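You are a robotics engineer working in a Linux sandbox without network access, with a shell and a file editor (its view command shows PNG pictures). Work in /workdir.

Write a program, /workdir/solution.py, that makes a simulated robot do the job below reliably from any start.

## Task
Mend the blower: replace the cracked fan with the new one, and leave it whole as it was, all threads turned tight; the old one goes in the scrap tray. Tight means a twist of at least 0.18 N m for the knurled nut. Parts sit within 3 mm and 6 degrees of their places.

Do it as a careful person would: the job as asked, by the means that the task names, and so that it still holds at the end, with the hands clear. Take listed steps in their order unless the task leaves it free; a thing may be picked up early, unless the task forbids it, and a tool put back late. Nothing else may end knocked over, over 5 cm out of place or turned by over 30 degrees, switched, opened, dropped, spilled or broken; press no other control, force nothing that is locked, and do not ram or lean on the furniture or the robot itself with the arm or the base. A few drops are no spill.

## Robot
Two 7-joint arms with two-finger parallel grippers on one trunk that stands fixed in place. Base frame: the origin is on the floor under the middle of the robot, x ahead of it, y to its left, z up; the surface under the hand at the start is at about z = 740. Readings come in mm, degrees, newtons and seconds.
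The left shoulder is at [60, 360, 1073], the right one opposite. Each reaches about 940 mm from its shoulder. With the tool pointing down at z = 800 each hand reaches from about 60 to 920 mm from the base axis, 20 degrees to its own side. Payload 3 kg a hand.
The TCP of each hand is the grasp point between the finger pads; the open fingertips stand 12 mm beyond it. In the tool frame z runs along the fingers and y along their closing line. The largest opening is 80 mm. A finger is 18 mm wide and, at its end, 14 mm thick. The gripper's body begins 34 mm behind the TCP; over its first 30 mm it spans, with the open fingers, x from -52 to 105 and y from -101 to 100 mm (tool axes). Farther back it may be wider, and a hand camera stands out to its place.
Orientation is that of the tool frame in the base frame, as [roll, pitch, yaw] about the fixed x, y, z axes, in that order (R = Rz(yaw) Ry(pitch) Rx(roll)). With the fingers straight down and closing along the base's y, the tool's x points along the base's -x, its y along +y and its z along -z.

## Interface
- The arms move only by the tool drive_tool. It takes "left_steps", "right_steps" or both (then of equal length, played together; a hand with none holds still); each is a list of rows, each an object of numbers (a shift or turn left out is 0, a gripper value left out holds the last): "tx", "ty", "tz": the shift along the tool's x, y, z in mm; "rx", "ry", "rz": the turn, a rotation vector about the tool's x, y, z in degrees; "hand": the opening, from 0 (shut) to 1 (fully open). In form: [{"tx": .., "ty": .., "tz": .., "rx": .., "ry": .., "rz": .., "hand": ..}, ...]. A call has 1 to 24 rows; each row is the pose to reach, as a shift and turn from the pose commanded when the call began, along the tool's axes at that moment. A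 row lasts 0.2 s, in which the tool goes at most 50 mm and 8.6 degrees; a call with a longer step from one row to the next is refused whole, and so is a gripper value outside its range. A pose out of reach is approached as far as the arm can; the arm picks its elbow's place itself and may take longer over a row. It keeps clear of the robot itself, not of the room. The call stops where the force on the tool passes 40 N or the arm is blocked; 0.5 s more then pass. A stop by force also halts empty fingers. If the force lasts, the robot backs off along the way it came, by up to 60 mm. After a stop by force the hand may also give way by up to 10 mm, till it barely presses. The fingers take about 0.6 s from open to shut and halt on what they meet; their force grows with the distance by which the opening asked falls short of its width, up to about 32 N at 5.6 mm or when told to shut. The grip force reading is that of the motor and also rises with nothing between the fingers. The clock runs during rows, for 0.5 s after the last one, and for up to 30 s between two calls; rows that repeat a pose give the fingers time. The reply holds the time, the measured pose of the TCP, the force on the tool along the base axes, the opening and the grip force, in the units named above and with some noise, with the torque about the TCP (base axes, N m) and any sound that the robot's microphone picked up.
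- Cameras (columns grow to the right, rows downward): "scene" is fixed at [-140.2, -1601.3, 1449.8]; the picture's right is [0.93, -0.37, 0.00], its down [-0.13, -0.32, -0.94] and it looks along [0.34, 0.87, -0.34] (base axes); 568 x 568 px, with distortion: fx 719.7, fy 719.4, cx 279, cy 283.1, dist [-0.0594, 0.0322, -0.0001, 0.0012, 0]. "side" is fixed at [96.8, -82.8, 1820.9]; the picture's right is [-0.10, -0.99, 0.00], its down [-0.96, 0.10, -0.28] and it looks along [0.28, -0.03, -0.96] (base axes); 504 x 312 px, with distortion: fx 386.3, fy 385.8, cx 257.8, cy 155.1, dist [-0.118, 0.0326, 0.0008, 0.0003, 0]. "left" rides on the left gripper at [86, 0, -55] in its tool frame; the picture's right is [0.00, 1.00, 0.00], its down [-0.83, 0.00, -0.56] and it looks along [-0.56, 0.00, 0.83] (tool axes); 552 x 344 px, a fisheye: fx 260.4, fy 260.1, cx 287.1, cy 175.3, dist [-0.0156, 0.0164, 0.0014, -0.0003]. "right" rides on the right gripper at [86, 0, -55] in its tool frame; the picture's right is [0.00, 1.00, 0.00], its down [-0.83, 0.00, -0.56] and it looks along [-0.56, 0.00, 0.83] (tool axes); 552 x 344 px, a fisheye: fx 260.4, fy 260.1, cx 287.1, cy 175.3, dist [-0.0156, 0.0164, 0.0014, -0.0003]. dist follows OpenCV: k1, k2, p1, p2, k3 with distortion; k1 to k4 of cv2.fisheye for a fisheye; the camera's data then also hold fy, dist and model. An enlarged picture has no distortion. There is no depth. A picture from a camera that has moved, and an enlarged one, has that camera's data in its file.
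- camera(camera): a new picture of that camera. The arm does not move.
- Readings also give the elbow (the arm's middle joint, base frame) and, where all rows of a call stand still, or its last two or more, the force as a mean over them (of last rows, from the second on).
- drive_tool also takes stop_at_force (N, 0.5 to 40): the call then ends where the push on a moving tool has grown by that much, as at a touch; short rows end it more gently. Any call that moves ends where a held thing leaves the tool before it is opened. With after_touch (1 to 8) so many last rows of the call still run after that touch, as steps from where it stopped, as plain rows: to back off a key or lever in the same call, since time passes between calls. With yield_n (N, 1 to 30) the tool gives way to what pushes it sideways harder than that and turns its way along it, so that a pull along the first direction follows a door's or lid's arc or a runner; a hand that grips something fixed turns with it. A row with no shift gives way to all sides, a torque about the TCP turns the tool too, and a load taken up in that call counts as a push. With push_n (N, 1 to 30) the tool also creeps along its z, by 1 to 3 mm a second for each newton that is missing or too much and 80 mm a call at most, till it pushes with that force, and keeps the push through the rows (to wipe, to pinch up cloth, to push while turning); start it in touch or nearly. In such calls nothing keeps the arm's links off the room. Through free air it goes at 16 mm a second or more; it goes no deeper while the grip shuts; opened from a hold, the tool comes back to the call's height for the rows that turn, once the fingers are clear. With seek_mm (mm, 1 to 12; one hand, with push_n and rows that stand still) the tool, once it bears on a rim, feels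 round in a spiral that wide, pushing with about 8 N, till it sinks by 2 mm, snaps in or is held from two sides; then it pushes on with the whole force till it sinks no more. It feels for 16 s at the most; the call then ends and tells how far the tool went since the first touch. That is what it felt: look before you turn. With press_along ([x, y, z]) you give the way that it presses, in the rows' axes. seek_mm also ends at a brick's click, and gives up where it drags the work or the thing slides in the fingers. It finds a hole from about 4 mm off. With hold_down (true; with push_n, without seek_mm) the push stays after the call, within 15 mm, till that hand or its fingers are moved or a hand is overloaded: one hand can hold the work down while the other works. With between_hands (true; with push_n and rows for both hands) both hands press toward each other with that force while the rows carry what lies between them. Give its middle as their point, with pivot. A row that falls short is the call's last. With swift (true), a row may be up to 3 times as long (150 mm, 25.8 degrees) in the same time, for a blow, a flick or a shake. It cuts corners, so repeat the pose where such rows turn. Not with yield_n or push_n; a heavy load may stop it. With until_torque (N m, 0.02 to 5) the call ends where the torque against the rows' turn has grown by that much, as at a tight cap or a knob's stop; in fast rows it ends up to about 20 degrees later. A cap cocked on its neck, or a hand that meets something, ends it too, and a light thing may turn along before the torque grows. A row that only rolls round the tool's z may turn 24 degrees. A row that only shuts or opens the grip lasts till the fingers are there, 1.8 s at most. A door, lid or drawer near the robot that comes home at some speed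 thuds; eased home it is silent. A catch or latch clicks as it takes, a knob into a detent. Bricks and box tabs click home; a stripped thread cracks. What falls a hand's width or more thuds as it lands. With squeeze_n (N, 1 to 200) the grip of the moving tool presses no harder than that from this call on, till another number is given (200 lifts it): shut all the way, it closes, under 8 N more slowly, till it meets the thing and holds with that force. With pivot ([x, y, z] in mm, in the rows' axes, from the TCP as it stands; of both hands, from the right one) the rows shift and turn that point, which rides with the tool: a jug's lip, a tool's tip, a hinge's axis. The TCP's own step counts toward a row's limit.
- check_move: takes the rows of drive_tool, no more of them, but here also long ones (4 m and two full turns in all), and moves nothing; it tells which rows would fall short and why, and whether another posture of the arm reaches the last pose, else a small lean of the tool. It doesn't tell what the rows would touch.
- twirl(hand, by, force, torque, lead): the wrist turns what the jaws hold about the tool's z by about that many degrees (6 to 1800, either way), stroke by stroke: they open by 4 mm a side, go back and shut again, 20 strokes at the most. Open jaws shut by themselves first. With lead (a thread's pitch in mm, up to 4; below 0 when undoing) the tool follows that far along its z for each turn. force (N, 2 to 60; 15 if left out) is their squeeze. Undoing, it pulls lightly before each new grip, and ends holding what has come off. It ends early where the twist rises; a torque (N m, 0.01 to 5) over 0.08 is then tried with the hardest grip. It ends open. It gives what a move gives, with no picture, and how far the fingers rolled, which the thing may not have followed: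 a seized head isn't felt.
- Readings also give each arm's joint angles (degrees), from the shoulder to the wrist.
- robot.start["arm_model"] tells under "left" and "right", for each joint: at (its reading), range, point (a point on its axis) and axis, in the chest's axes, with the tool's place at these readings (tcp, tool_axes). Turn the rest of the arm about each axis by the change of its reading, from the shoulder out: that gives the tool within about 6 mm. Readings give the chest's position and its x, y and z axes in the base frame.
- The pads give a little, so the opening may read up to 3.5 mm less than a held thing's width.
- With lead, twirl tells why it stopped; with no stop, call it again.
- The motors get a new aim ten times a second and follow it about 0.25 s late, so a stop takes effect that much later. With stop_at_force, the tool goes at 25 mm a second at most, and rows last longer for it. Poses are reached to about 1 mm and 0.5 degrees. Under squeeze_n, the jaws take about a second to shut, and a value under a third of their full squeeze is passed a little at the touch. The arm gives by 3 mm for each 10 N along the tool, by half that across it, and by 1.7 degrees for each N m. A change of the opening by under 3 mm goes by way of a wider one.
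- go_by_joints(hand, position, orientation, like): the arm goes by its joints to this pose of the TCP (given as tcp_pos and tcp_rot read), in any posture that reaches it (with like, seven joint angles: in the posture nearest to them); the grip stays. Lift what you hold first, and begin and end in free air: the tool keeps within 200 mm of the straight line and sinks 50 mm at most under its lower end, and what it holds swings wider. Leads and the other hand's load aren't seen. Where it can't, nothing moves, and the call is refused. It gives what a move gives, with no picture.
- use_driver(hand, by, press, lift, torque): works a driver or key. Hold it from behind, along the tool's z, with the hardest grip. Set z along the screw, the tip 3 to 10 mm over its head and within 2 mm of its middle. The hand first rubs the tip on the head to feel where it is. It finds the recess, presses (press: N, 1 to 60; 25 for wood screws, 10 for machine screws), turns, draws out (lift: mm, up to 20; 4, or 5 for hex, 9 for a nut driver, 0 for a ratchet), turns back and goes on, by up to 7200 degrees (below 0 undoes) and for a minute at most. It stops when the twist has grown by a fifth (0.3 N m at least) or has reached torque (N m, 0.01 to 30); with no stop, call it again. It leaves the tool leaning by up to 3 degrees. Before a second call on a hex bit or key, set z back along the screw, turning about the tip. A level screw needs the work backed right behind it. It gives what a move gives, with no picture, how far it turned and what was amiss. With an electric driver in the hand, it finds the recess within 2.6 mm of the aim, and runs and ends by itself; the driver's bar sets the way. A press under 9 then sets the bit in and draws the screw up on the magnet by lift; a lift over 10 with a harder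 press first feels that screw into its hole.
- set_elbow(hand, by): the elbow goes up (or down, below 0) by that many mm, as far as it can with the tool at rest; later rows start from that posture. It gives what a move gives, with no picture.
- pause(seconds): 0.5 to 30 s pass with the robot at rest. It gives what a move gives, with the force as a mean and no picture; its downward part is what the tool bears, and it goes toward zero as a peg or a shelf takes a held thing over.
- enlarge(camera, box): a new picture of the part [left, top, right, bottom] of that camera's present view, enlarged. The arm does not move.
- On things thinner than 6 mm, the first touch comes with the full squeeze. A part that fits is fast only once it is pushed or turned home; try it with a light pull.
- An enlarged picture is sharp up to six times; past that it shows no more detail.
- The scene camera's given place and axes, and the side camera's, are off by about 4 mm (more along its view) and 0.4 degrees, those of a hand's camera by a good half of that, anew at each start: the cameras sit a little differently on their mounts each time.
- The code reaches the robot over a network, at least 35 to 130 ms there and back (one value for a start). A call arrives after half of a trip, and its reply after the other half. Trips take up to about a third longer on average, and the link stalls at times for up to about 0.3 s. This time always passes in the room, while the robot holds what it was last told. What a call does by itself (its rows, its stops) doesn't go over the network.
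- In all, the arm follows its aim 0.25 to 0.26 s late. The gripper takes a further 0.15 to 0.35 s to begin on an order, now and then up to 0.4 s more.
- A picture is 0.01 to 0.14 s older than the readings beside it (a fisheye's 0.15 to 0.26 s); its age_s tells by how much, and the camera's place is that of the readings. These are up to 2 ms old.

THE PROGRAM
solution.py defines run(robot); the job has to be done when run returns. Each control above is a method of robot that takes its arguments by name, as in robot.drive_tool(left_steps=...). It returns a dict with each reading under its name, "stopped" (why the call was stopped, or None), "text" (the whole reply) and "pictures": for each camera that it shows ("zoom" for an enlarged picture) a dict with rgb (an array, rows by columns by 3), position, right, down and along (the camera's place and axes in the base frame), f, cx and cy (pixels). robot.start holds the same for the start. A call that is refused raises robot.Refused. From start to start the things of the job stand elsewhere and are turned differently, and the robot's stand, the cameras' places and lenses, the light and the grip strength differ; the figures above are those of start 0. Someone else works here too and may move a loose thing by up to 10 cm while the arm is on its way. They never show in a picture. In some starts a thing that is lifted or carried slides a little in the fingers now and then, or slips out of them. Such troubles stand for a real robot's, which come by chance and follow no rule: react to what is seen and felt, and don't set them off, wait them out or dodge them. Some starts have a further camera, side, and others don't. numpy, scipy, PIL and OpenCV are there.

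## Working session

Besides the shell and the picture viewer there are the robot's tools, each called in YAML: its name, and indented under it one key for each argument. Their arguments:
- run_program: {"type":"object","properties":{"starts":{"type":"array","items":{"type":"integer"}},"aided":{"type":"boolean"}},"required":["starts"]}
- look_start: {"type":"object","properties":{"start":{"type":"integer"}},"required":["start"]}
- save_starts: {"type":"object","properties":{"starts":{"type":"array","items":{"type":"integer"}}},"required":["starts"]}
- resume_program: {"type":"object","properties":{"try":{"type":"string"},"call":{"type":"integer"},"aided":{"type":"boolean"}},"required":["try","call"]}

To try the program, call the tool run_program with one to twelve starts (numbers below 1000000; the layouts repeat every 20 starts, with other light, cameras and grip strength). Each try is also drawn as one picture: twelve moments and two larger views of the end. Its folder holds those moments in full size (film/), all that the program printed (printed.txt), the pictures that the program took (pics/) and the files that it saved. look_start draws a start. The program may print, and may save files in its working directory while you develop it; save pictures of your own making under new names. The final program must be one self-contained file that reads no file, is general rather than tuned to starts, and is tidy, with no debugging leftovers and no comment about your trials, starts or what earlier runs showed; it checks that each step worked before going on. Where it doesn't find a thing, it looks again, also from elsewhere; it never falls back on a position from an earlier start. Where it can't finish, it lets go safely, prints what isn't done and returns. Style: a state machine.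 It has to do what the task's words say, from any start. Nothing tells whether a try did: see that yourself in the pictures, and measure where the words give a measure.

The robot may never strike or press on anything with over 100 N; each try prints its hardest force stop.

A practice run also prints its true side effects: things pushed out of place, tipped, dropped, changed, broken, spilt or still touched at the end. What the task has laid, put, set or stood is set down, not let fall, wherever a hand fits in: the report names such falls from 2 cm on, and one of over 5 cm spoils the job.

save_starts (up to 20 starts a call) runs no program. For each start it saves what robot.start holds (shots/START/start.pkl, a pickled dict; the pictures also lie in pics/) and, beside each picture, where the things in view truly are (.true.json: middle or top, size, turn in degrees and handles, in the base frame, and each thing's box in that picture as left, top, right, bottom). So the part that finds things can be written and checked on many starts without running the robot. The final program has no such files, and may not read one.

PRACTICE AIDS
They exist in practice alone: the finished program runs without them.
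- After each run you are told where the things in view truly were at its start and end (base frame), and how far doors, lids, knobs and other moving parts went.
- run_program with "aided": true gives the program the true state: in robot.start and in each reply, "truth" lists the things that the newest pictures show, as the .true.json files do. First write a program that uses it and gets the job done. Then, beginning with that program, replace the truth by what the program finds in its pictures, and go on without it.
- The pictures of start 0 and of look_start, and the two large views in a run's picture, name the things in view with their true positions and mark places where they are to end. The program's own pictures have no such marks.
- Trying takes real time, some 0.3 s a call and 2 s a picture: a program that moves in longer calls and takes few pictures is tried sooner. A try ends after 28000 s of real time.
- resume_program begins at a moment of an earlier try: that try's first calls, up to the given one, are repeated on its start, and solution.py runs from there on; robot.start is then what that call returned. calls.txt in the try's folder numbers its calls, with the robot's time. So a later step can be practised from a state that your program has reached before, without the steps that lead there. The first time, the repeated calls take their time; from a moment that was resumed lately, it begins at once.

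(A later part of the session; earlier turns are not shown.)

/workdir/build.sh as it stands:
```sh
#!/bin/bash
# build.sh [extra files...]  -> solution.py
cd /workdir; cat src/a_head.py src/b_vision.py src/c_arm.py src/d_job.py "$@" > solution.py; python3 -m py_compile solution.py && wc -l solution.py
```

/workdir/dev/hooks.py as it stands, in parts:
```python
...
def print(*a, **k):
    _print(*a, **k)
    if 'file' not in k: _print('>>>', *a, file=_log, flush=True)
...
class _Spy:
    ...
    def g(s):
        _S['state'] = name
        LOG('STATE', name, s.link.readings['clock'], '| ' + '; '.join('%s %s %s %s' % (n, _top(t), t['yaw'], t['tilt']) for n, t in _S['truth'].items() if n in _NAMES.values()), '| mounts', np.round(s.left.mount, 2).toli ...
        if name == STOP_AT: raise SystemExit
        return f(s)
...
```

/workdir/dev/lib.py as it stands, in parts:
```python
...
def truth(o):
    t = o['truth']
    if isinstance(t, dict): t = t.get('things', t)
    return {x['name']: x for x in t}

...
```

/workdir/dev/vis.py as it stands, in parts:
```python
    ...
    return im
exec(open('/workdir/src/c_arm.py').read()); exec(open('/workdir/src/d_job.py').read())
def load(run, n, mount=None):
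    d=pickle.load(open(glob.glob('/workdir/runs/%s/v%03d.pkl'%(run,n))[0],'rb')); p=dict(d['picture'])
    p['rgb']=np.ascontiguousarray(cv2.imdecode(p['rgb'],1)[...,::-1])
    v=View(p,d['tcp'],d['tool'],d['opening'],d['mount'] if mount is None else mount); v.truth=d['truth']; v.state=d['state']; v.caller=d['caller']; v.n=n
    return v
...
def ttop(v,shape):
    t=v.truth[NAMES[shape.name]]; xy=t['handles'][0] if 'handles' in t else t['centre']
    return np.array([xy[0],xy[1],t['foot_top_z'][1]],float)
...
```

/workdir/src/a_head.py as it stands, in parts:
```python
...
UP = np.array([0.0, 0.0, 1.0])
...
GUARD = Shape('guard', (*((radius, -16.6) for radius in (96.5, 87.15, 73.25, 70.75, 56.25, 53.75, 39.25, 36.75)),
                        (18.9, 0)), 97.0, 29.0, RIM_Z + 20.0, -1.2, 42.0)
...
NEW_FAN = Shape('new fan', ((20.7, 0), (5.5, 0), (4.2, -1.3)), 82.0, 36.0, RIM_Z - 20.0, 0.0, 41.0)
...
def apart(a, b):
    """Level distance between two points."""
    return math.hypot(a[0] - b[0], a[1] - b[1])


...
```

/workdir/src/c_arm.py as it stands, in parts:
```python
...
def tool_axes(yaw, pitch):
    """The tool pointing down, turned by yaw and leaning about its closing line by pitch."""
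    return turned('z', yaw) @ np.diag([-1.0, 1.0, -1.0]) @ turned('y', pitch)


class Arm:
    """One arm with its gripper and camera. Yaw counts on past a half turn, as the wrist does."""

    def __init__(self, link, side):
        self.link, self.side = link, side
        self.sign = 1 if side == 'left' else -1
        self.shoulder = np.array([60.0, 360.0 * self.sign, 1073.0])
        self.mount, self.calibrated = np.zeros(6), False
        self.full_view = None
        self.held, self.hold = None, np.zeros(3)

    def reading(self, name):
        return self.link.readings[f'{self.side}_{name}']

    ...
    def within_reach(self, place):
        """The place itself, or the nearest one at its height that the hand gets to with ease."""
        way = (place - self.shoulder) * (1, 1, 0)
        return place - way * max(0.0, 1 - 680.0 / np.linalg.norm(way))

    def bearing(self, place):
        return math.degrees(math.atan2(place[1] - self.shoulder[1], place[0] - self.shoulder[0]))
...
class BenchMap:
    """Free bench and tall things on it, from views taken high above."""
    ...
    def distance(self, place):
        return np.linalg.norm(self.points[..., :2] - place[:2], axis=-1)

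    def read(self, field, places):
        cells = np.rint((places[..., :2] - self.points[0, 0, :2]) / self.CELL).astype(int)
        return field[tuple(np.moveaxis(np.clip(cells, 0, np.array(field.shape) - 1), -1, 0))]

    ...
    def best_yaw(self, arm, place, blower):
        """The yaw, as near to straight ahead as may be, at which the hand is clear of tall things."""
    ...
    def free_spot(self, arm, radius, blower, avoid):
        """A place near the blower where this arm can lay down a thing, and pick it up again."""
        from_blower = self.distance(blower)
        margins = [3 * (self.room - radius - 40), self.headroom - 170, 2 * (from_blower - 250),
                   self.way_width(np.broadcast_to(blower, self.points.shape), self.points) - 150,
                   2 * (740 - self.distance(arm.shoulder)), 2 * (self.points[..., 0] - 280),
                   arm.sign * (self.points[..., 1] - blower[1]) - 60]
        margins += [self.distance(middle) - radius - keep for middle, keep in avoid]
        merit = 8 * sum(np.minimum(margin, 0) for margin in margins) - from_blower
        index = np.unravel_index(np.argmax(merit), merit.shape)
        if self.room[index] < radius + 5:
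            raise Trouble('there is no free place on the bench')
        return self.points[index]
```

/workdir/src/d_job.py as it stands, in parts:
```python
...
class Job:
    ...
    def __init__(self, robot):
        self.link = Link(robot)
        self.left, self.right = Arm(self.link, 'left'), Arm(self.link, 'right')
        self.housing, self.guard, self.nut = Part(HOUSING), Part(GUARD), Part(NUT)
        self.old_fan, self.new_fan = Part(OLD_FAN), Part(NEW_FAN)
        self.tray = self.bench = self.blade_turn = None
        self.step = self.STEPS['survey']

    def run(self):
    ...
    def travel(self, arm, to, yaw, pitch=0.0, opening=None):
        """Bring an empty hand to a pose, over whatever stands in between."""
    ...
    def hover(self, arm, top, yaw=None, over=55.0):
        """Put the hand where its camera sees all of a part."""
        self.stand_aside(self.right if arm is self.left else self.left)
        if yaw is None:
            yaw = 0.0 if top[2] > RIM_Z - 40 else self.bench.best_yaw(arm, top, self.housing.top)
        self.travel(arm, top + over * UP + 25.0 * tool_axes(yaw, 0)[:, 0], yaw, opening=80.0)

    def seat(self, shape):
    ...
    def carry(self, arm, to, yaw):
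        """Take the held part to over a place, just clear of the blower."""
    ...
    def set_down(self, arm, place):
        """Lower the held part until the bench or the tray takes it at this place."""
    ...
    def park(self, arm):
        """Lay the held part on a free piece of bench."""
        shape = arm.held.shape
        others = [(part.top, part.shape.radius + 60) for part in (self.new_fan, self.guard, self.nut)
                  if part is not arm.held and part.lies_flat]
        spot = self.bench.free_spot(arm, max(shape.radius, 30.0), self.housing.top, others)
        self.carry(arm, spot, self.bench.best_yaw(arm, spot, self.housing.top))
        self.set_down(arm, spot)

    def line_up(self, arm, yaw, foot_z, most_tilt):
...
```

```bash
cd /workdir && grep -n -B9 -A2 "left the tool" runs/014_start49/log.txt runs/014_start51/log.txt runs/013_start42/log.txt runs/014_start42/log.txt | cut -c1-250 | sed 's/runs.01//; s/log.txt//'
```

```text
4_start49/-137-   233.7 l drive n14  [442.0, 321.1, 910.6] [-180.0, 0.0, -179.9] F [0.6, 0.1, 0.2] T -0.01 w 79.7 0.0 
4_start49/-138-   235.2 l drive n4  [444.5, 319.0, 831.9] [-180.0, 0.0, -179.9] F [-0.4, 1.0, 0.0] T 0.0 w 79.7 0.1 
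4_start49/-139-  MEASURE v20 new fan [466.4 319.3 775.5] axis [0. 0.] sup 0.85 intool [-21.9   0.3  56.4] err [ 0.4 -0.7 -0.5] tilt 0 yaw -152.0
4_start49/-140-   237.0 l drive n3  [466.0, 319.9, 793.9] [180.0, -0.1, 179.6] F [-0.1, -0.9, 0.0] T -0.02 w 58.4 0.0 
4_start49/-141-   238.7 l drive n5 {'stop_at_force': 6.0} [467.2, 318.1, 776.0] [180.0, 0.0, 179.7] F [0.8, 0.4, 0.6] T -0.03 w 58.4 0.1 
4_start49/-142-   239.5 l drive n1  [465.3, 319.3, 776.1] [-180.0, 0.0, -179.8] F [0.5, -0.1, -0.2] T -0.01 w 58.4 0.1 
4_start49/-143-   240.4 l drive n1  [466.7, 318.9, 775.8] [-180.0, 0.0, -179.8] F [-0.6, -0.5, -0.1] T -0.02 w 58.4 0.1 
4_start49/-144-   242.2 l drive n1  [466.7, 318.9, 776.0] [-179.9, 0.0, -179.8] F [0.7, -0.1, 1.0] T -0.02 w 40.7 36.6 
4_start49/-145-STATE bring_new_fan 242.2 | fan housing [410. -47. 852.] -105.0 0; fan [466. 319. 777.] -152.0 0; knurled nut [ 496. -515.  754.] 180.0 0; fan guard [610. 510. 769.] -105.0 0; cracked fan [ 399. -350.  780.] -105.0 0 | mo
4_start49/:146:   244.8 l drive n8  [467.4, 319.3, 905.8] [-180.0, 0.0, -179.8] F [0.4, 0.1, 0.0] T 0.02 w 0.2 23.2 stopped in row 8 (left hand): the held thing left the tool; the commanded pose is now the measured one
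4_start49/-147->>> Could not bring the new fan to the shaft: the new fan has left the fingers.
4_start49/-148-STATE recover 244.8 | fan housing [410. -47. 852.] -105.0 0; fan [468. 318. 776.] -139.0 0; knurled nut [ 496. -515.  754.] 180.0 0; fan guard [610. 510. 769.] -105.0 0; cracked fan [ 399. -350.  780.] -105.0 0 | mounts [
--
4_start49/-156-   255.2 l drive n14  [441.0, 317.2, 913.9] [179.9, 0.1, -179.8] F [-0.3, -0.8, 0.1] T 0.0 w 79.9 0.1 
4_start49/-157-   256.6 l drive n4  [442.6, 317.9, 831.5] [179.9, 0.1, -179.9] F [0.1, 0.2, 0.2] T 0.04 w 79.9 0.0 
4_start49/-158-  MEASURE v25 new fan [468.3 317.8 775.8] axis [0. 0.] sup 0.87 intool [-25.6  -0.3  55.8] err [ 0.3 -0.2 -0.2] tilt 0 yaw -139.0
4_start49/-159-   258.5 l drive n3  [467.2, 317.5, 796.0] [179.9, 0.1, -179.9] F [0.6, 0.4, 0.4] T 0.01 w 58.7 0.1 
4_start49/-160-   260.2 l drive n5 {'stop_at_force': 6.0} [468.8, 318.2, 777.7] [179.9, 0.1, -179.9] F [0.3, 0.8, 1.3] T 0.02 w 58.7 0.1 
4_start49/-161-   261.1 l drive n1  [468.7, 318.3, 777.7] [179.9, 0.1, -179.8] F [-0.2, 0.0, -0.3] T 0.0 w 58.7 0.0 
4_start49/-162-   261.9 l drive n1  [468.5, 317.7, 776.8] [-179.9, -0.3, 179.7] F [-0.2, 0.6, 0.5] T 0.03 w 58.7 0.1 
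4_start49/-163-   263.7 l drive n1  [468.6, 317.7, 776.9] [-179.9, -0.3, 179.7] F [-0.6, -0.3, -0.4] T 0.0 w 40.5 36.5 
4_start49/-164-STATE bring_new_fan 263.7 | fan housing [410. -47. 852.] -105.0 0; fan [468. 318. 776.] -140.0 0; knurled nut [ 496. -515.  754.] 180.0 0; fan guard [610. 510. 769.] -105.0 0; cracked fan [ 399. -350.  780.] -105.0 0 | mo
4_start49/:165:   266.3 l drive n8  [468.6, 318.0, 906.1] [-179.8, -0.1, 179.7] F [-0.4, 0.2, 0.1] T 0.02 w 0.0 25.7 stopped in row 8 (left hand): the held thing left the tool; the commanded pose is now the measured one
4_start49/-166->>> Could not bring the new fan to the shaft: the new fan has left the fingers.
4_start49/-167-STATE recover 266.3 | fan housing [410. -47. 852.] -105.0 0; fan [476. 346. 776.] -152.0 0; knurled nut [ 496. -515.  754.] 180.0 0; fan guard [610. 510. 769.] -105.0 0; cracked fan [ 399. -350.  780.] -105.0 0 | mounts [
--
4_start51/-108-   179.8 r drive n18  [420.1, -37.4, 909.9] [-179.9, 0.0, 180.0] F [0.3, 0.1, 0.8] T -0.01 w 79.9 0.0 
4_start51/-109-   180.6 r drive n1  [417.1, -37.3, 886.8] [-179.9, 0.0, 180.0] F [0.3, -0.2, -0.1] T -0.01 w 79.9 0.0 
4_start51/-110-  MEASURE v16 cracked fan [440.  -37.7 833.2] axis [0. 0.] sup 0.82 intool [-22.9  -0.3  53.6] err [0.  0.3 1.2] tilt 0 yaw -92.0
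4_start51/-111-   182.1 r drive n3  [439.8, -37.9, 849.9] [-179.9, -0.1, 180.0] F [-0.3, -0.4, 0.4] T -0.03 w 59.1 0.0 
4_start51/-112-   183.8 r drive n5 {'stop_at_force': 6.0} [439.6, -37.7, 833.2] [-179.9, 0.0, 179.9] F [0.5, 0.6, 0.4] T -0.01 w 59.1 0.0 
4_start51/-113-   184.5 r drive n1  [439.7, -37.6, 832.1] [180.0, 0.0, 180.0] F [-0.2, -0.7, -0.4] T 0.02 w 59.1 0.0 
4_start51/-114-   186.2 r drive n1  [440.5, -37.5, 832.0] [179.8, 0.1, 180.0] F [0.4, -0.8, -0.7] T 0.0 w 41.3 38.0 
4_start51/-115-   189.0 r drive n11 {'stop_at_force': 10.0} [440.1, -37.9, 883.9] [179.8, -0.1, 180.0] F [0.4, -0.3, -1.4] T 0.0 w 41.3 38.4 
4_start51/-116-STATE scrap_old_fan 189.0 | fan housing [440. -38. 852.] -92.0 0; fan [414. 246. 776.] 14.0 0; knurled nut [ 375. -525.  754.] -180.0 0; fan guard [605. 391. 769.] -93.0 0; cracked fan [440. -38. 885.] -92.0 0 | mounts [1
4_start51/:117:   190.8 r drive n3  [440.3, -37.9, 905.3] [-180.0, 0.0, 179.9] F [-0.2, -0.1, 0.0] T 0.0 w 0.0 29.2 stopped in row 3 (right hand): the held thing left the tool; the commanded pose is now the measured one
4_start51/-118->>> Could not lay the cracked fan in the scrap tray: the cracked fan has left the fingers.
4_start51/-119-STATE recover 190.8 | fan housing [440. -38. 852.] -92.0 0; fan [414. 246. 776.] 14.0 0; knurled nut [ 375. -525.  754.] -180.0 0; fan guard [605. 391. 769.] -93.0 0; cracked fan [440. -38. 832.] -92.0 0 | mounts [1.82, -
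--
4_start51/-255-   424.1 l drive n4  [580.7, 389.5, 824.2] [179.8, -0.4, 180.0] F [0.3, -0.4, -0.3] T -0.03 w 79.8 0.0 
4_start51/-256-  MEASURE v34 guard [605.4 390.8 768.9] axis [0. 0.] sup 0.63 intool [-25.1   1.1  55.2] err [ 0.4 -0.2 -0.1] tilt 0 yaw -93.0
4_start51/-257-   425.7 l drive n3  [605.8, 391.2, 784.3] [-179.8, 0.2, 180.0] F [0.0, -0.2, -0.7] T 0.05 w 59.9 0.0 
4_start51/-258-   427.3 l drive n5 {'stop_at_force': 6.0} [605.4, 391.1, 769.6] [-179.8, 0.3, 180.0] F [0.0, -0.8, 0.1] T 0.0 w 59.9 0.0 
4_start51/-259-   428.0 l drive n1  [606.3, 391.3, 767.8] [179.7, -0.2, -180.0] F [-0.7, 0.2, -0.7] T -0.03 w 59.9 0.1 
4_start51/-260-   428.8 l drive n1  [605.2, 390.3, 767.5] [-179.8, 0.3, -180.0] F [-0.4, -0.6, -0.7] T 0.02 w 59.9 0.1 
4_start51/-261-   430.6 l drive n1  [605.2, 390.2, 767.5] [-179.8, 0.3, -180.0] F [-0.1, 0.1, -0.6] T 0.0 w 42.0 38.2 
4_start51/-262-STATE bring_guard 430.6 | fan housing [440. -42. 852.] -88.0 0; fan [440. -42. 832.] 28.0 0; knurled nut [440. -42. 846.] -15.0 0; fan guard [605. 390. 769.] -93.0 0; cracked fan [ 407. -337.  780.] -91.0 0 | mounts [1.82
4_start51/-263-   432.7 l drive n8  [604.7, 389.4, 901.4] [-179.8, 0.0, -179.9] F [-0.6, -0.1, -0.7] T -0.02 w 42.0 38.1 
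4_start51/:264:   435.4 l drive n20  [524.5, 179.1, 900.6] [179.9, -0.2, 179.9] F [-0.7, -2.0, 1.1] T 0.0 w 0.2 26.4 heard: thud | stopped in row 11 (left hand): the held thing left the tool; the commanded pose is now the measured one
4_start51/-265->>> Could not bring the guard to the housing: the guard has left the fingers.
4_start51/-266-STATE recover 435.4 | fan housing [440. -42. 852.] -88.0 0; fan [440. -42. 832.] 28.0 0; knurled nut [440. -42. 846.] -15.0 0; fan guard [578. 311. 769.] -94.0 0; cracked fan [ 407. -337.  780.] -91.0 0 | mounts [1.82, -0
--
3_start42/-106-STATE pull_old_fan 176.4 | fan housing [434.  16. 852.] -43.0 0; fan [527. 386. 776.] 10.0 0; knurled nut [ 279. -179.  754.] -121.0 0; fan guard [355. 263. 769.] -44.0 0; cracked fan [434.  17. 832.] -43.0 0 | mounts [-0
3_start42/-107-   178.2 r drive n6  [279.4, -177.6, 911.7] [179.9, -0.2, 179.9] F [-0.9, -0.2, 0.3] T 0.01 w 47.4 0.1 
3_start42/-108-   180.5 r drive n9  [408.4, 15.9, 910.1] [-180.0, -0.2, 179.9] F [0.5, 0.1, 1.0] T 0.03 w 47.4 0.1 
3_start42/-109-   181.8 r drive n1  [409.9, 16.6, 887.8] [-179.8, 0.2, 179.9] F [-0.7, 0.7, -1.3] T -0.03 w 80.1 0.0 
3_start42/-110-  FIND v13 cracked fan [436.6  21.5 832. ] sup 0.88 err [2.6 4.5 0. ] tilt 0 yaw -43.0
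3_start42/-111-  MEASURE v14 cracked fan [433.2  17.  833.2] axis [0. 0.] sup 0.69 intool [-23.1   0.6  54.7] err [-0.8  0.   1.2] tilt 0 yaw -43.0
3_start42/-112-   183.7 r drive n3  [432.8, 18.3, 850.4] [-180.0, -0.1, -179.6] F [-1.4, 0.6, -0.3] T 0.0 w 58.9 0.0 
3_start42/-113-   185.3 r drive n5 {'stop_at_force': 6.0} [433.4, 16.9, 831.7] [179.9, -0.2, -179.6] F [0.0, -0.6, 0.1] T -0.02 w 58.9 0.1 
3_start42/-114-   187.0 r drive n1  [433.2, 16.9, 831.4] [179.9, -0.2, -179.6] F [-0.3, 0.2, -0.4] T 0.03 w 40.7 37.7 
3_start42/:115:   190.2 r drive n11 {'stop_at_force': 10.0} [432.6, 16.1, 883.7] [179.9, -0.2, -179.6] F [0.0, -0.7, 0.1] T -0.01 w 0.1 28.6 stopped in row 11 (right hand): the held thing left the tool; the commanded pose is now the mea
3_start42/-116->>> Could not take the cracked fan out: the cracked fan has left the fingers.
3_start42/-117-STATE pull_old_fan 190.2 | fan housing [434.  16. 852.] -43.0 0; fan [527. 386. 776.] 10.0 0; knurled nut [ 279. -179.  754.] -121.0 0; fan guard [355. 263. 769.] -44.0 0; cracked fan [434.  16. 832.] -35.0 0 | mounts [-0
```

```bash
cd /workdir && grep -h -o "heard: [^|]*" runs/014_start*/log.txt | sort | uniq -c; for r in runs/014_start*; do echo == $r; awk '/^STATE/{s=$2} /MEASURE/ && s ~ /bring/ {print s, $0}' $r/log.txt | cut -c1-200; done
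```

```text
     12 heard: pop
     10 heard: snap 
      1 heard: thud 
== runs/014_start41
bring_new_fan   MEASURE v22 new fan [438.8  60.7 907. ] axis [0.1 0. ] sup 0.90 intool [-0.8 -0.2  0.1] err [-0.2 -0.3 -1. ] tilt 0 yaw -61.0
bring_nut   MEASURE v27 nut [441.5  62.4 875.5] axis [0.1 0.2] sup 0.88 intool [0.4 0.6 1.1] err [ 0.5 -0.6 -0.5] tilt 0 yaw 95.0
bring_guard   MEASURE v32 guard [442.8  62.5 901.6] axis [0.2 0.2] sup 0.40 intool [-0.2  1.3 -0.9] err [-1.2  1.5 -0.4] tilt 0 yaw -61.0
== runs/014_start42
bring_new_fan   MEASURE v22 new fan [428.7  18.1 903.7] axis [-0.2  0.2] sup 0.91 intool [-1.4  0.2  1.5] err [-0.3  0.1 -2.3] tilt 0 yaw -50.0
bring_nut   MEASURE v27 nut [431.4  20.6 877. ] axis [-0.3 -0.1] sup 0.91 intool [2.  0.4 1. ] err [-0.6 -0.4 -0. ] tilt 0 yaw 119.0
bring_guard   MEASURE v32 guard [433.6  17.4 900.9] axis [-0.3 -0.3] sup 0.46 intool [ 0.8  0.8 -0.7] err [-1.4  0.4 -2.1] tilt 0 yaw -43.0
== runs/014_start43
bring_new_fan   MEASURE v22 new fan [635.6 -40.2 903.8] axis [ 0.7 -0.1] sup 0.92 intool [-2.2  0.9  1. ] err [ 1.6  0.8 -1.2] tilt 0 yaw 174.0
bring_nut   MEASURE v27 nut [634.6 -40.5 875.7] axis [-0.1 -0.4] sup 0.89 intool [-0.1  0.7  0.8] err [-0.4 -1.5 -0.3] tilt 0 yaw 76.0
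bring_guard   MEASURE v32 guard [634.7 -40.3 900.4] axis [ 0.2 -0. ] sup 0.44 intool [-0.   0.7 -1.1] err [ 0.7  0.7 -0.6] tilt 0 yaw -66.0
== runs/014_start44
bring_new_fan   MEASURE v27 new fan [516.8 109.5 904.7] axis [-0.1 -0.7] sup 0.86 intool [-2.5 -0.   1. ] err [ 0.8 -1.5 -2.3] tilt 1 yaw -68.0
bring_nut   MEASURE v32 nut [512.3 113.  877.8] axis [-0.3 -0.4] sup 0.92 intool [-2.3 -0.6  2.1] err [-1.7 -2.  -1.2] tilt 0 yaw 93.0
bring_guard   MEASURE v37 guard [517.7 110.1 901.7] axis [0.3 0.2] sup 0.48 intool [-0.6 -1.  -0.7] err [ 0.7 -0.9 -1.3] tilt 0 yaw -63.0
== runs/014_start45
== runs/014_start46
bring_new_fan   MEASURE v22 new fan [ 438.1 -135.9  905.1] axis [ 0.2 -0.8] sup 0.86 intool [-3.1 -0.1  0.7] err [ 0.1 -1.9 -0.9] tilt 0 yaw -92.0
bring_nut   MEASURE v27 nut [ 434.7 -134.8  874.6] axis [-0.4  0.1] sup 0.94 intool [-0.9 -0.1  1.3] err [-1.3 -0.8 -0.4] tilt 0 yaw 67.0
bring_guard   MEASURE v32 guard [ 441.4 -136.1  900.8] axis [-0.3 -0. ] sup 0.34 intool [-0.5 -1.  -1.6] err [ 0.4 -1.1 -0.2] tilt 0 yaw -93.0
== runs/014_start47
bring_new_fan   MEASURE v22 new fan [ 518.4 -192.4  905. ] axis [0.8 0.1] sup 0.91 intool [-1.8 -0.9  1. ] err [ 1.4 -0.4 -1. ] tilt 0 yaw 168.0
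bring_nut   MEASURE v27 nut [ 510.9 -191.3  875.8] axis [ 0.2 -0.2] sup 0.93 intool [-2.3  0.4  0.7] err [-2.1 -1.3 -0.2] tilt 0 yaw 67.0
bring_guard   MEASURE v32 guard [ 517.5 -193.7  901.9] axis [0.3 0. ] sup 0.42 intool [-0.1 -1.3 -1.5] err [ 0.5 -0.7 -0.1] tilt 0 yaw -73.0
== runs/014_start48
bring_new_fan   MEASURE v22 new fan [537.6  26.8 906.2] axis [-0.6 -0.2] sup 0.90 intool [-2.7 -0.7  0.1] err [-1.4 -1.2 -0.8] tilt 0 yaw 149.0
bring_nut   MEASURE v27 nut [537.7  31.1 877.7] axis [0.1 0.1] sup 0.86 intool [-0.5 -0.8  1.2] err [-1.3 -0.9 -1.3] tilt 0 yaw 49.0
bring_guard   MEASURE v32 guard [543.1  27.2 902. ] axis [0.1 0. ] sup 0.43 intool [ 0.4 -0.9 -2.2] err [-0.9 -0.8  0. ] tilt 0 yaw -93.0
== runs/014_start49
bring_new_fan   MEASURE v32 new fan [407.7 -48.3 906.1] axis [-0.1 -0.1] sup 0.93 intool [-1.1  0.1  0.4] err [ 0.7 -1.3 -0.9] tilt 0 yaw 135.0
bring_nut   MEASURE v37 nut [404.7 -48.7 875.6] axis [-0.5  0. ] sup 0.89 intool [-1.2 -0.8  1.3] err [-1.3 -0.7 -1.4] tilt 0 yaw 52.0
bring_guard   MEASURE v42 guard [409.9 -49.9 899.8] axis [ 0.1 -0.6] sup 0.45 intool [ 0.3 -1.3 -1.1] err [-0.1 -1.9 -1.2] tilt 0 yaw -105.0
== runs/014_start50
== runs/014_start51
bring_new_fan   MEASURE v25 new fan [444.3 -38.3 906.3] axis [ 0.2 -0.1] sup 0.83 intool [-1.4 -0.2  0.2] err [ 1.3  0.7 -0.7] tilt 0 yaw 27.0
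bring_nut   MEASURE v30 nut [435.5 -40.9 873.4] axis [ 0.  -0.3] sup 0.93 intool [-0.4  0.3  4.2] err [-1.5 -1.9  0.4] tilt 0 yaw 51.0
bring_guard   MEASURE v39 guard [441.7 -40.8 903.3] axis [0.3 0.3] sup 0.48 intool [-0.2 -0.3 -1.5] err [ 1.7  0.2 -1.7] tilt 1 yaw -94.0
== runs/014_start52
bring_new_fan   MEASURE v22 new fan [450.5 -39.  906.3] axis [-0.8  0.7] sup 0.64 intool [-0.  -0.2  0.2] err [ 0.5 -0.  -0.7] tilt 0 yaw -87.0
bring_nut   MEASURE v27 nut [441.8 -41.5 876.1] axis [-0.4 -0.1] sup 0.89 intool [-0.3  0.7  1.6] err [-1.2 -1.5 -0.9] tilt 0 yaw 50.0
bring_guard   MEASURE v32 guard [451.2 -40.4 903.8] axis [-0.2  0. ] sup 0.37 intool [-0.5  0.6 -1.2] err [ 0.2  0.6 -0.2] tilt 0 yaw -90.0
```

```bash
cd /workdir && cat > /tmp/m.py <<'EOF'
exec(open('/workdir/dev/vis.py').read())
ims=[]
for n in (20,22,27,32):
    v=load('014_start41',n); print(n,v.state,v.caller,v.image.shape)
    ims.append(cv2.resize(v.picture['rgb'],(500,int(500*v.image.shape[0]/v.image.shape[1]))))
H=max(i.shape[0] for i in ims)
Image.fromarray(np.hstack([np.pad(i,((0,H-i.shape[0]),(0,0),(0,0))) for i in ims])).save('/workdir/pics/m1.png')
EOF
python3 /tmp/m.py; cat runs/014_start41/printed.txt; tail -5 runs/014_start41/calls.txt
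```

```text
20 pick_new_fan close_up (552, 552, 3)
22 bring_new_fan close_up (552, 552, 3)
27 bring_nut close_up (552, 552, 3)
32 bring_guard close_up (552, 552, 3)
The blower is mended.
261 451.0 s drive_tool
262 452.2 s drive_tool
263 453.8 s drive_tool
264 453.9 s enlarge
265 459.0 s drive_tool
```

View /workdir/pics/m1.png

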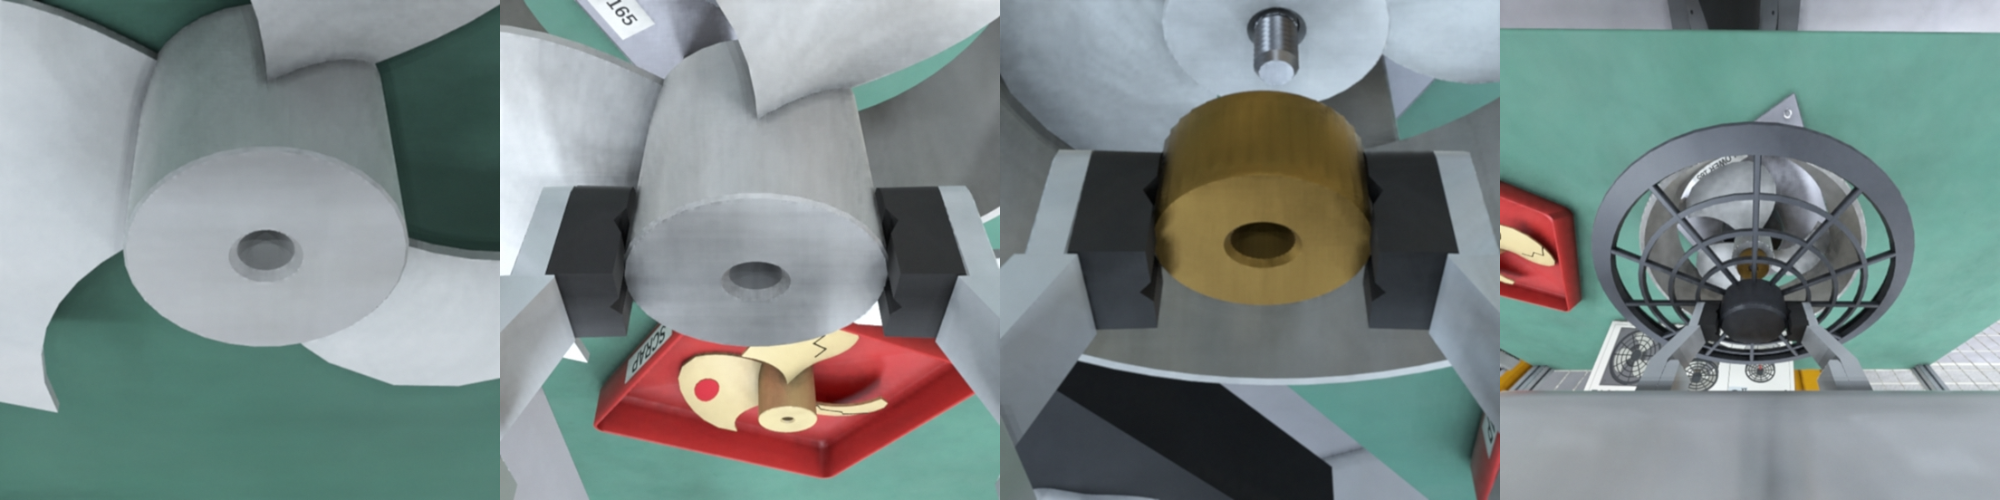

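View /workdir/runs/014_start41/film.png

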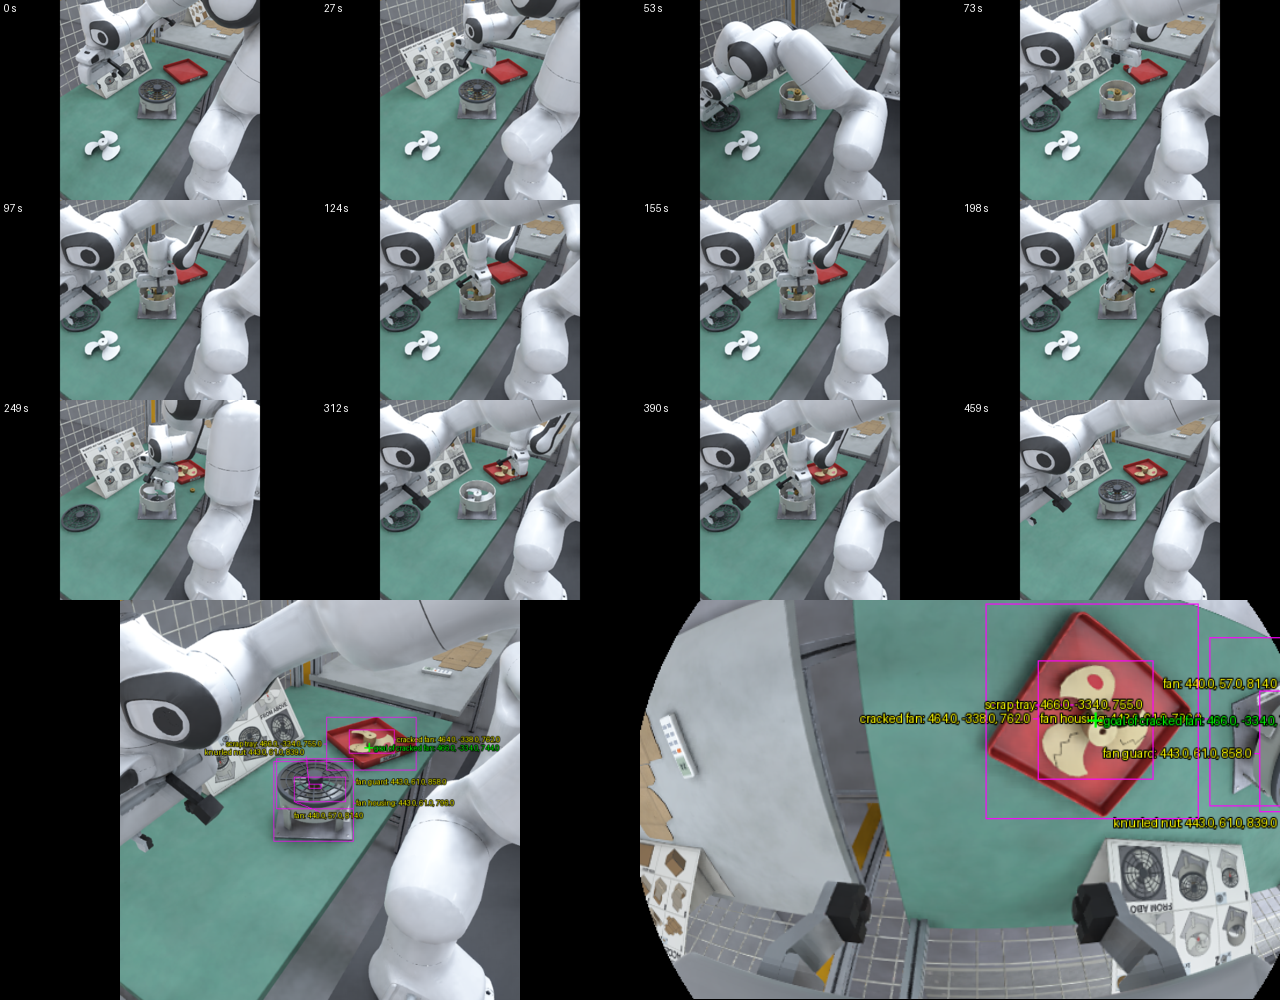

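```bash
cd /workdir && ls runs dev pics | head -120 | tr '\n' ' '; cat > /tmp/m.py <<'EOF'
exec(open('/workdir/dev/vis.py').read())
v=load('014_start41',20)
for t in v.truth.values(): print(t)
EOF
python3 /tmp/m.py; grep -l -r "tilt.: 3[0-9]" runs/0*/printed.txt runs/0*/*.txt 2>/dev/null | head
```

```text
dev: ba.py col.py e1.py e10.py e2.py e3.py e4.py e5.py e6.py e7.py e8.py e9.py hooks.py lib.py lib2.py mont.py mos.py prof.py t1.py t2.py t3.py t4.py vis.py  pics: all_scene.png all_side.png c00.png c01.png c02.png c03.png c04.png c05.png c06.png c07.png c08.png c09.png c10.png c11.png c12.png c13.png c14.png c15.png leaf.png m.png m1.png m2.png m3.png m_sv.png map_21.png map_22.png map_23.png map_24.png map_25.png map_26.png map_27.png map_28.png map_29.png map_30.png map_34.png map_35.png mos_21.png mos_22.png mos_23.png mos_24.png mos_25.png mos_26.png mos_27.png mos_28.png mos_29.png mos_30.png mos_34.png mos_35.png polar.png sv_21_left.png sv_21_right.png sv_22_left.png sv_22_right.png sv_23_left.png sv_23_right.png sv_24_left.png sv_24_right.png sv_25_left.png sv_25_right.png sv_26_left.png sv_26_right.png sv_27_left.png sv_27_right.png sv_28_left.png sv_28_right.png sv_29_left.png sv_29_right.png sv_30_left.png sv_30_right.png sv_34_left.png sv_34_right.png sv_35_left.png sv_35_right.png  runs: 002_start0 003_start0 004_start0 005_start0 006_start0 007_start0 008_start0 009_start0 010_start0 011_start0 012_start21 012_start22 012_start23 012_start24 012_start25 012_start26 012_start27 012_start28 012_start29 {'name': 'fan housing', 'centre': [443.0, 61.0, 796.0], 'size': [200.0, 200.0, 112.0], 'yaw': -59.0, 'tilt': 0, 'foot_top_z': [740.0, 852.0]}
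{'name': 'fan', 'centre': [509.0, 408.0, 758.0], 'size': [158.0, 154.0, 36.0], 'yaw': 29.0, 'tilt': 0, 'foot_top_z': [740.0, 776.0], 'handles': [[505.0, 411.0, 769.0]]}
{'name': 'knurled nut', 'centre': [337.0, -167.0, 747.0], 'size': [30.0, 29.0, 14.0], 'yaw': -143.0, 'tilt': 0, 'foot_top_z': [740.0, 754.0]}
{'name': 'fan guard', 'centre': [731.0, 339.0, 754.0], 'size': [194.0, 194.0, 29.0], 'yaw': -61.0, 'tilt': 0, 'foot_top_z': [740.0, 769.0]}
{'name': 'cracked fan', 'centre': [464.0, -338.0, 762.0], 'size': [158.0, 154.0, 36.0], 'yaw': -59.0, 'tilt': 0, 'foot_top_z': [744.0, 780.0], 'handles': [[467.0, -333.0, 773.0]]}
{'name': 'scrap', 'top': [466.0, -334.0, 744.0], 'size': [214.0, 214.0], 'yaw': -119.0}
{'name': 'leaflet', 'centre': [797.0, -60.0, 873.0], 'size': [420.0, 193.0, 265.0], 'yaw': -96.0, 'tilt': 0, 'foot_top_z': [740.0, 1005.0]}
{'name': 'scrap tray', 'centre': [466.0, -334.0, 755.0], 'size': [220.0, 220.0, 30.0], 'yaw': -119.0, 'tilt': 0, 'foot_top_z': [740.0, 770.0]}
```

```bash
cd /workdir && python3 - <<'EOF'
import re
p='src/c_arm.py'; s=open(p).read()
s=s.replace('''        way = (place - self.shoulder) * (1, 1, 0)
        return place - way * max(0.0, 1 - 680.0 / np.linalg.norm(way))
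''','''        way = (place - self.shoulder) * (1, 1, 0)
        length = np.linalg.norm(way)
        return place + way * (np.clip(length, *self.REACH) / length - 1)
''')
s=s.replace('''counts on past a half turn, as the wrist does."""

''','''counts on past a half turn, as the wrist does."""

    REACH = (305.0, 740.0)

''')
s=s.replace('''        from_blower = self.distance(blower)
''','''        from_blower, from_shoulder = self.distance(blower), self.distance(arm.shoulder)
''')
s=s.replace('''                   2 * (740 - self.distance(arm.shoulder)), 2 * (self.points[..., 0] - 280),
''','''                   5 * (arm.REACH[1] - from_shoulder), 10 * (from_shoulder - arm.REACH[0] - 25),
                   2 * (self.points[..., 0] - 280),
''')
open(p,'w').write(s)
p='src/d_job.py'; s=open(p).read()
s=s.replace('''        self.travel(arm, top + over * UP + 25.0 * tool_axes(yaw, 0)[:, 0], yaw, opening=80.0)
''','''        self.travel(arm, arm.within_reach(top + over * UP + 25.0 * tool_axes(yaw, 0)[:, 0]), yaw, opening=80.0)
''')
s=s.replace('''        spot = self.bench.free_spot(arm, max(shape.radius, 30.0), self.housing.top, others)
        self.carry(arm, spot, self.bench.best_yaw(arm, spot, self.housing.top))
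        self.set_down(arm, spot)
''','''        spot = self.bench.free_spot(arm, max(shape.radius, 30.0), self.housing.top, others + self.bad_spots)
        try:
            self.carry(arm, spot, self.bench.best_yaw(arm, spot, self.housing.top))
            self.set_down(arm, spot)
        except Trouble:
            if arm.held:
                self.bad_spots.append((spot, 40.0))
            raise
''')
s=s.replace('''        self.tray = self.bench = self.blade_turn = None
''','''        self.tray = self.bench = self.blade_turn = None
        self.bad_spots = []
''')
open(p,'w').write(s)
EOF
./build.sh dev/hooks.py
cat > /tmp/m.py <<'EOF'
exec(open('/workdir/dev/vis.py').read())
class A(Arm):
    def __init__(s,side): s.side=side; s.sign=1 if side=='left' else -1; s.shoulder=np.array([60.,360*s.sign,1073])
for r in range(41,53):
    vs=[load('014_start%d'%r,n) for n in (1,2)]
    v=vs[1]; g=ttop(v,GUARD); f=ttop(v,NEW_FAN)
    b=BenchMap(vs,g,[(f,100.)])
    out=[]
    for arm,rad,oth in ((A('left'),97,[(f,142)]),(A('right'),30,[(f,142)])):
        s=b.free_spot(arm,rad,g,oth); out.append((s[:2],round(apart(s,arm.shoulder)),round(apart(s,g)),round(b.read(b.room,s)),round(b.read(b.headroom,s)),b.best_yaw(arm,s,g)))
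    print(r,g[:2],out)
EOF
python3 /tmp/m.py
```

```text
1117 solution.py
41 [445.  58.] [(array([730., 340.]), 670, 401, 160, 170, 0.0), (array([ 340., -170.]), 338, 251, 75, 346, 0.0)]
42 [433.  16.] [(array([350., 520.]), 331, 511, 130, 417, 0.0), (array([ 415., -480.]), 375, 496, 70, 373, 0.0)]
43 [635. -44.] [(array([505., 170.]), 484, 250, 140, 295, 0.0), (array([ 435., -195.]), 410, 251, 70, 385, 0.0)]
44 [520. 113.] [(array([675., 395.]), 616, 322, 152, 170, 0.0), (array([335., -55.]), 411, 250, 70, 360, 0.0)]
45 [443. -81.] [(array([360., 155.]), 363, 250, 139, 344, 0.0), (array([ 340., -545.]), 336, 475, 72, 383, 0.0)]
46 [ 441. -133.] [(array([690., 210.]), 648, 424, 155, 183, 0.0), (array([ 540., -595.]), 534, 472, 71, 237, 0.0)]
47 [ 519. -190.] [(array([630., 270.]), 577, 473, 162, 266, 0.0), (array([ 520., -655.]), 546, 465, 70, 260, 0.0)]
48 [544.  31.] [(array([515., 280.]), 462, 251, 150, 274, 0.0), (array([ 435., -255.]), 389, 306, 70, 392, 0.0)]
49 [411. -46.] [(array([610., 510.]), 570, 591, 140, 176, 0.0), (array([ 495., -515.]), 462, 476, 72, 285, 0.0)]
50 [ 412. -124.] [(array([390., 350.]), 330, 475, 150, 495, 0.0), (array([ 295., -655.]), 377, 544, 72, 371, 0.0)]
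51 [441. -37.] [(array([605., 390.]), 546, 457, 157, 217, 0.0), (array([ 375., -525.]), 356, 492, 70, 364, 0.0)]
52 [448. -40.] [(array([375., 200.]), 353, 251, 140, 274, 0.0), (array([ 450., -525.]), 423, 485, 70, 282, 0.0)]
```

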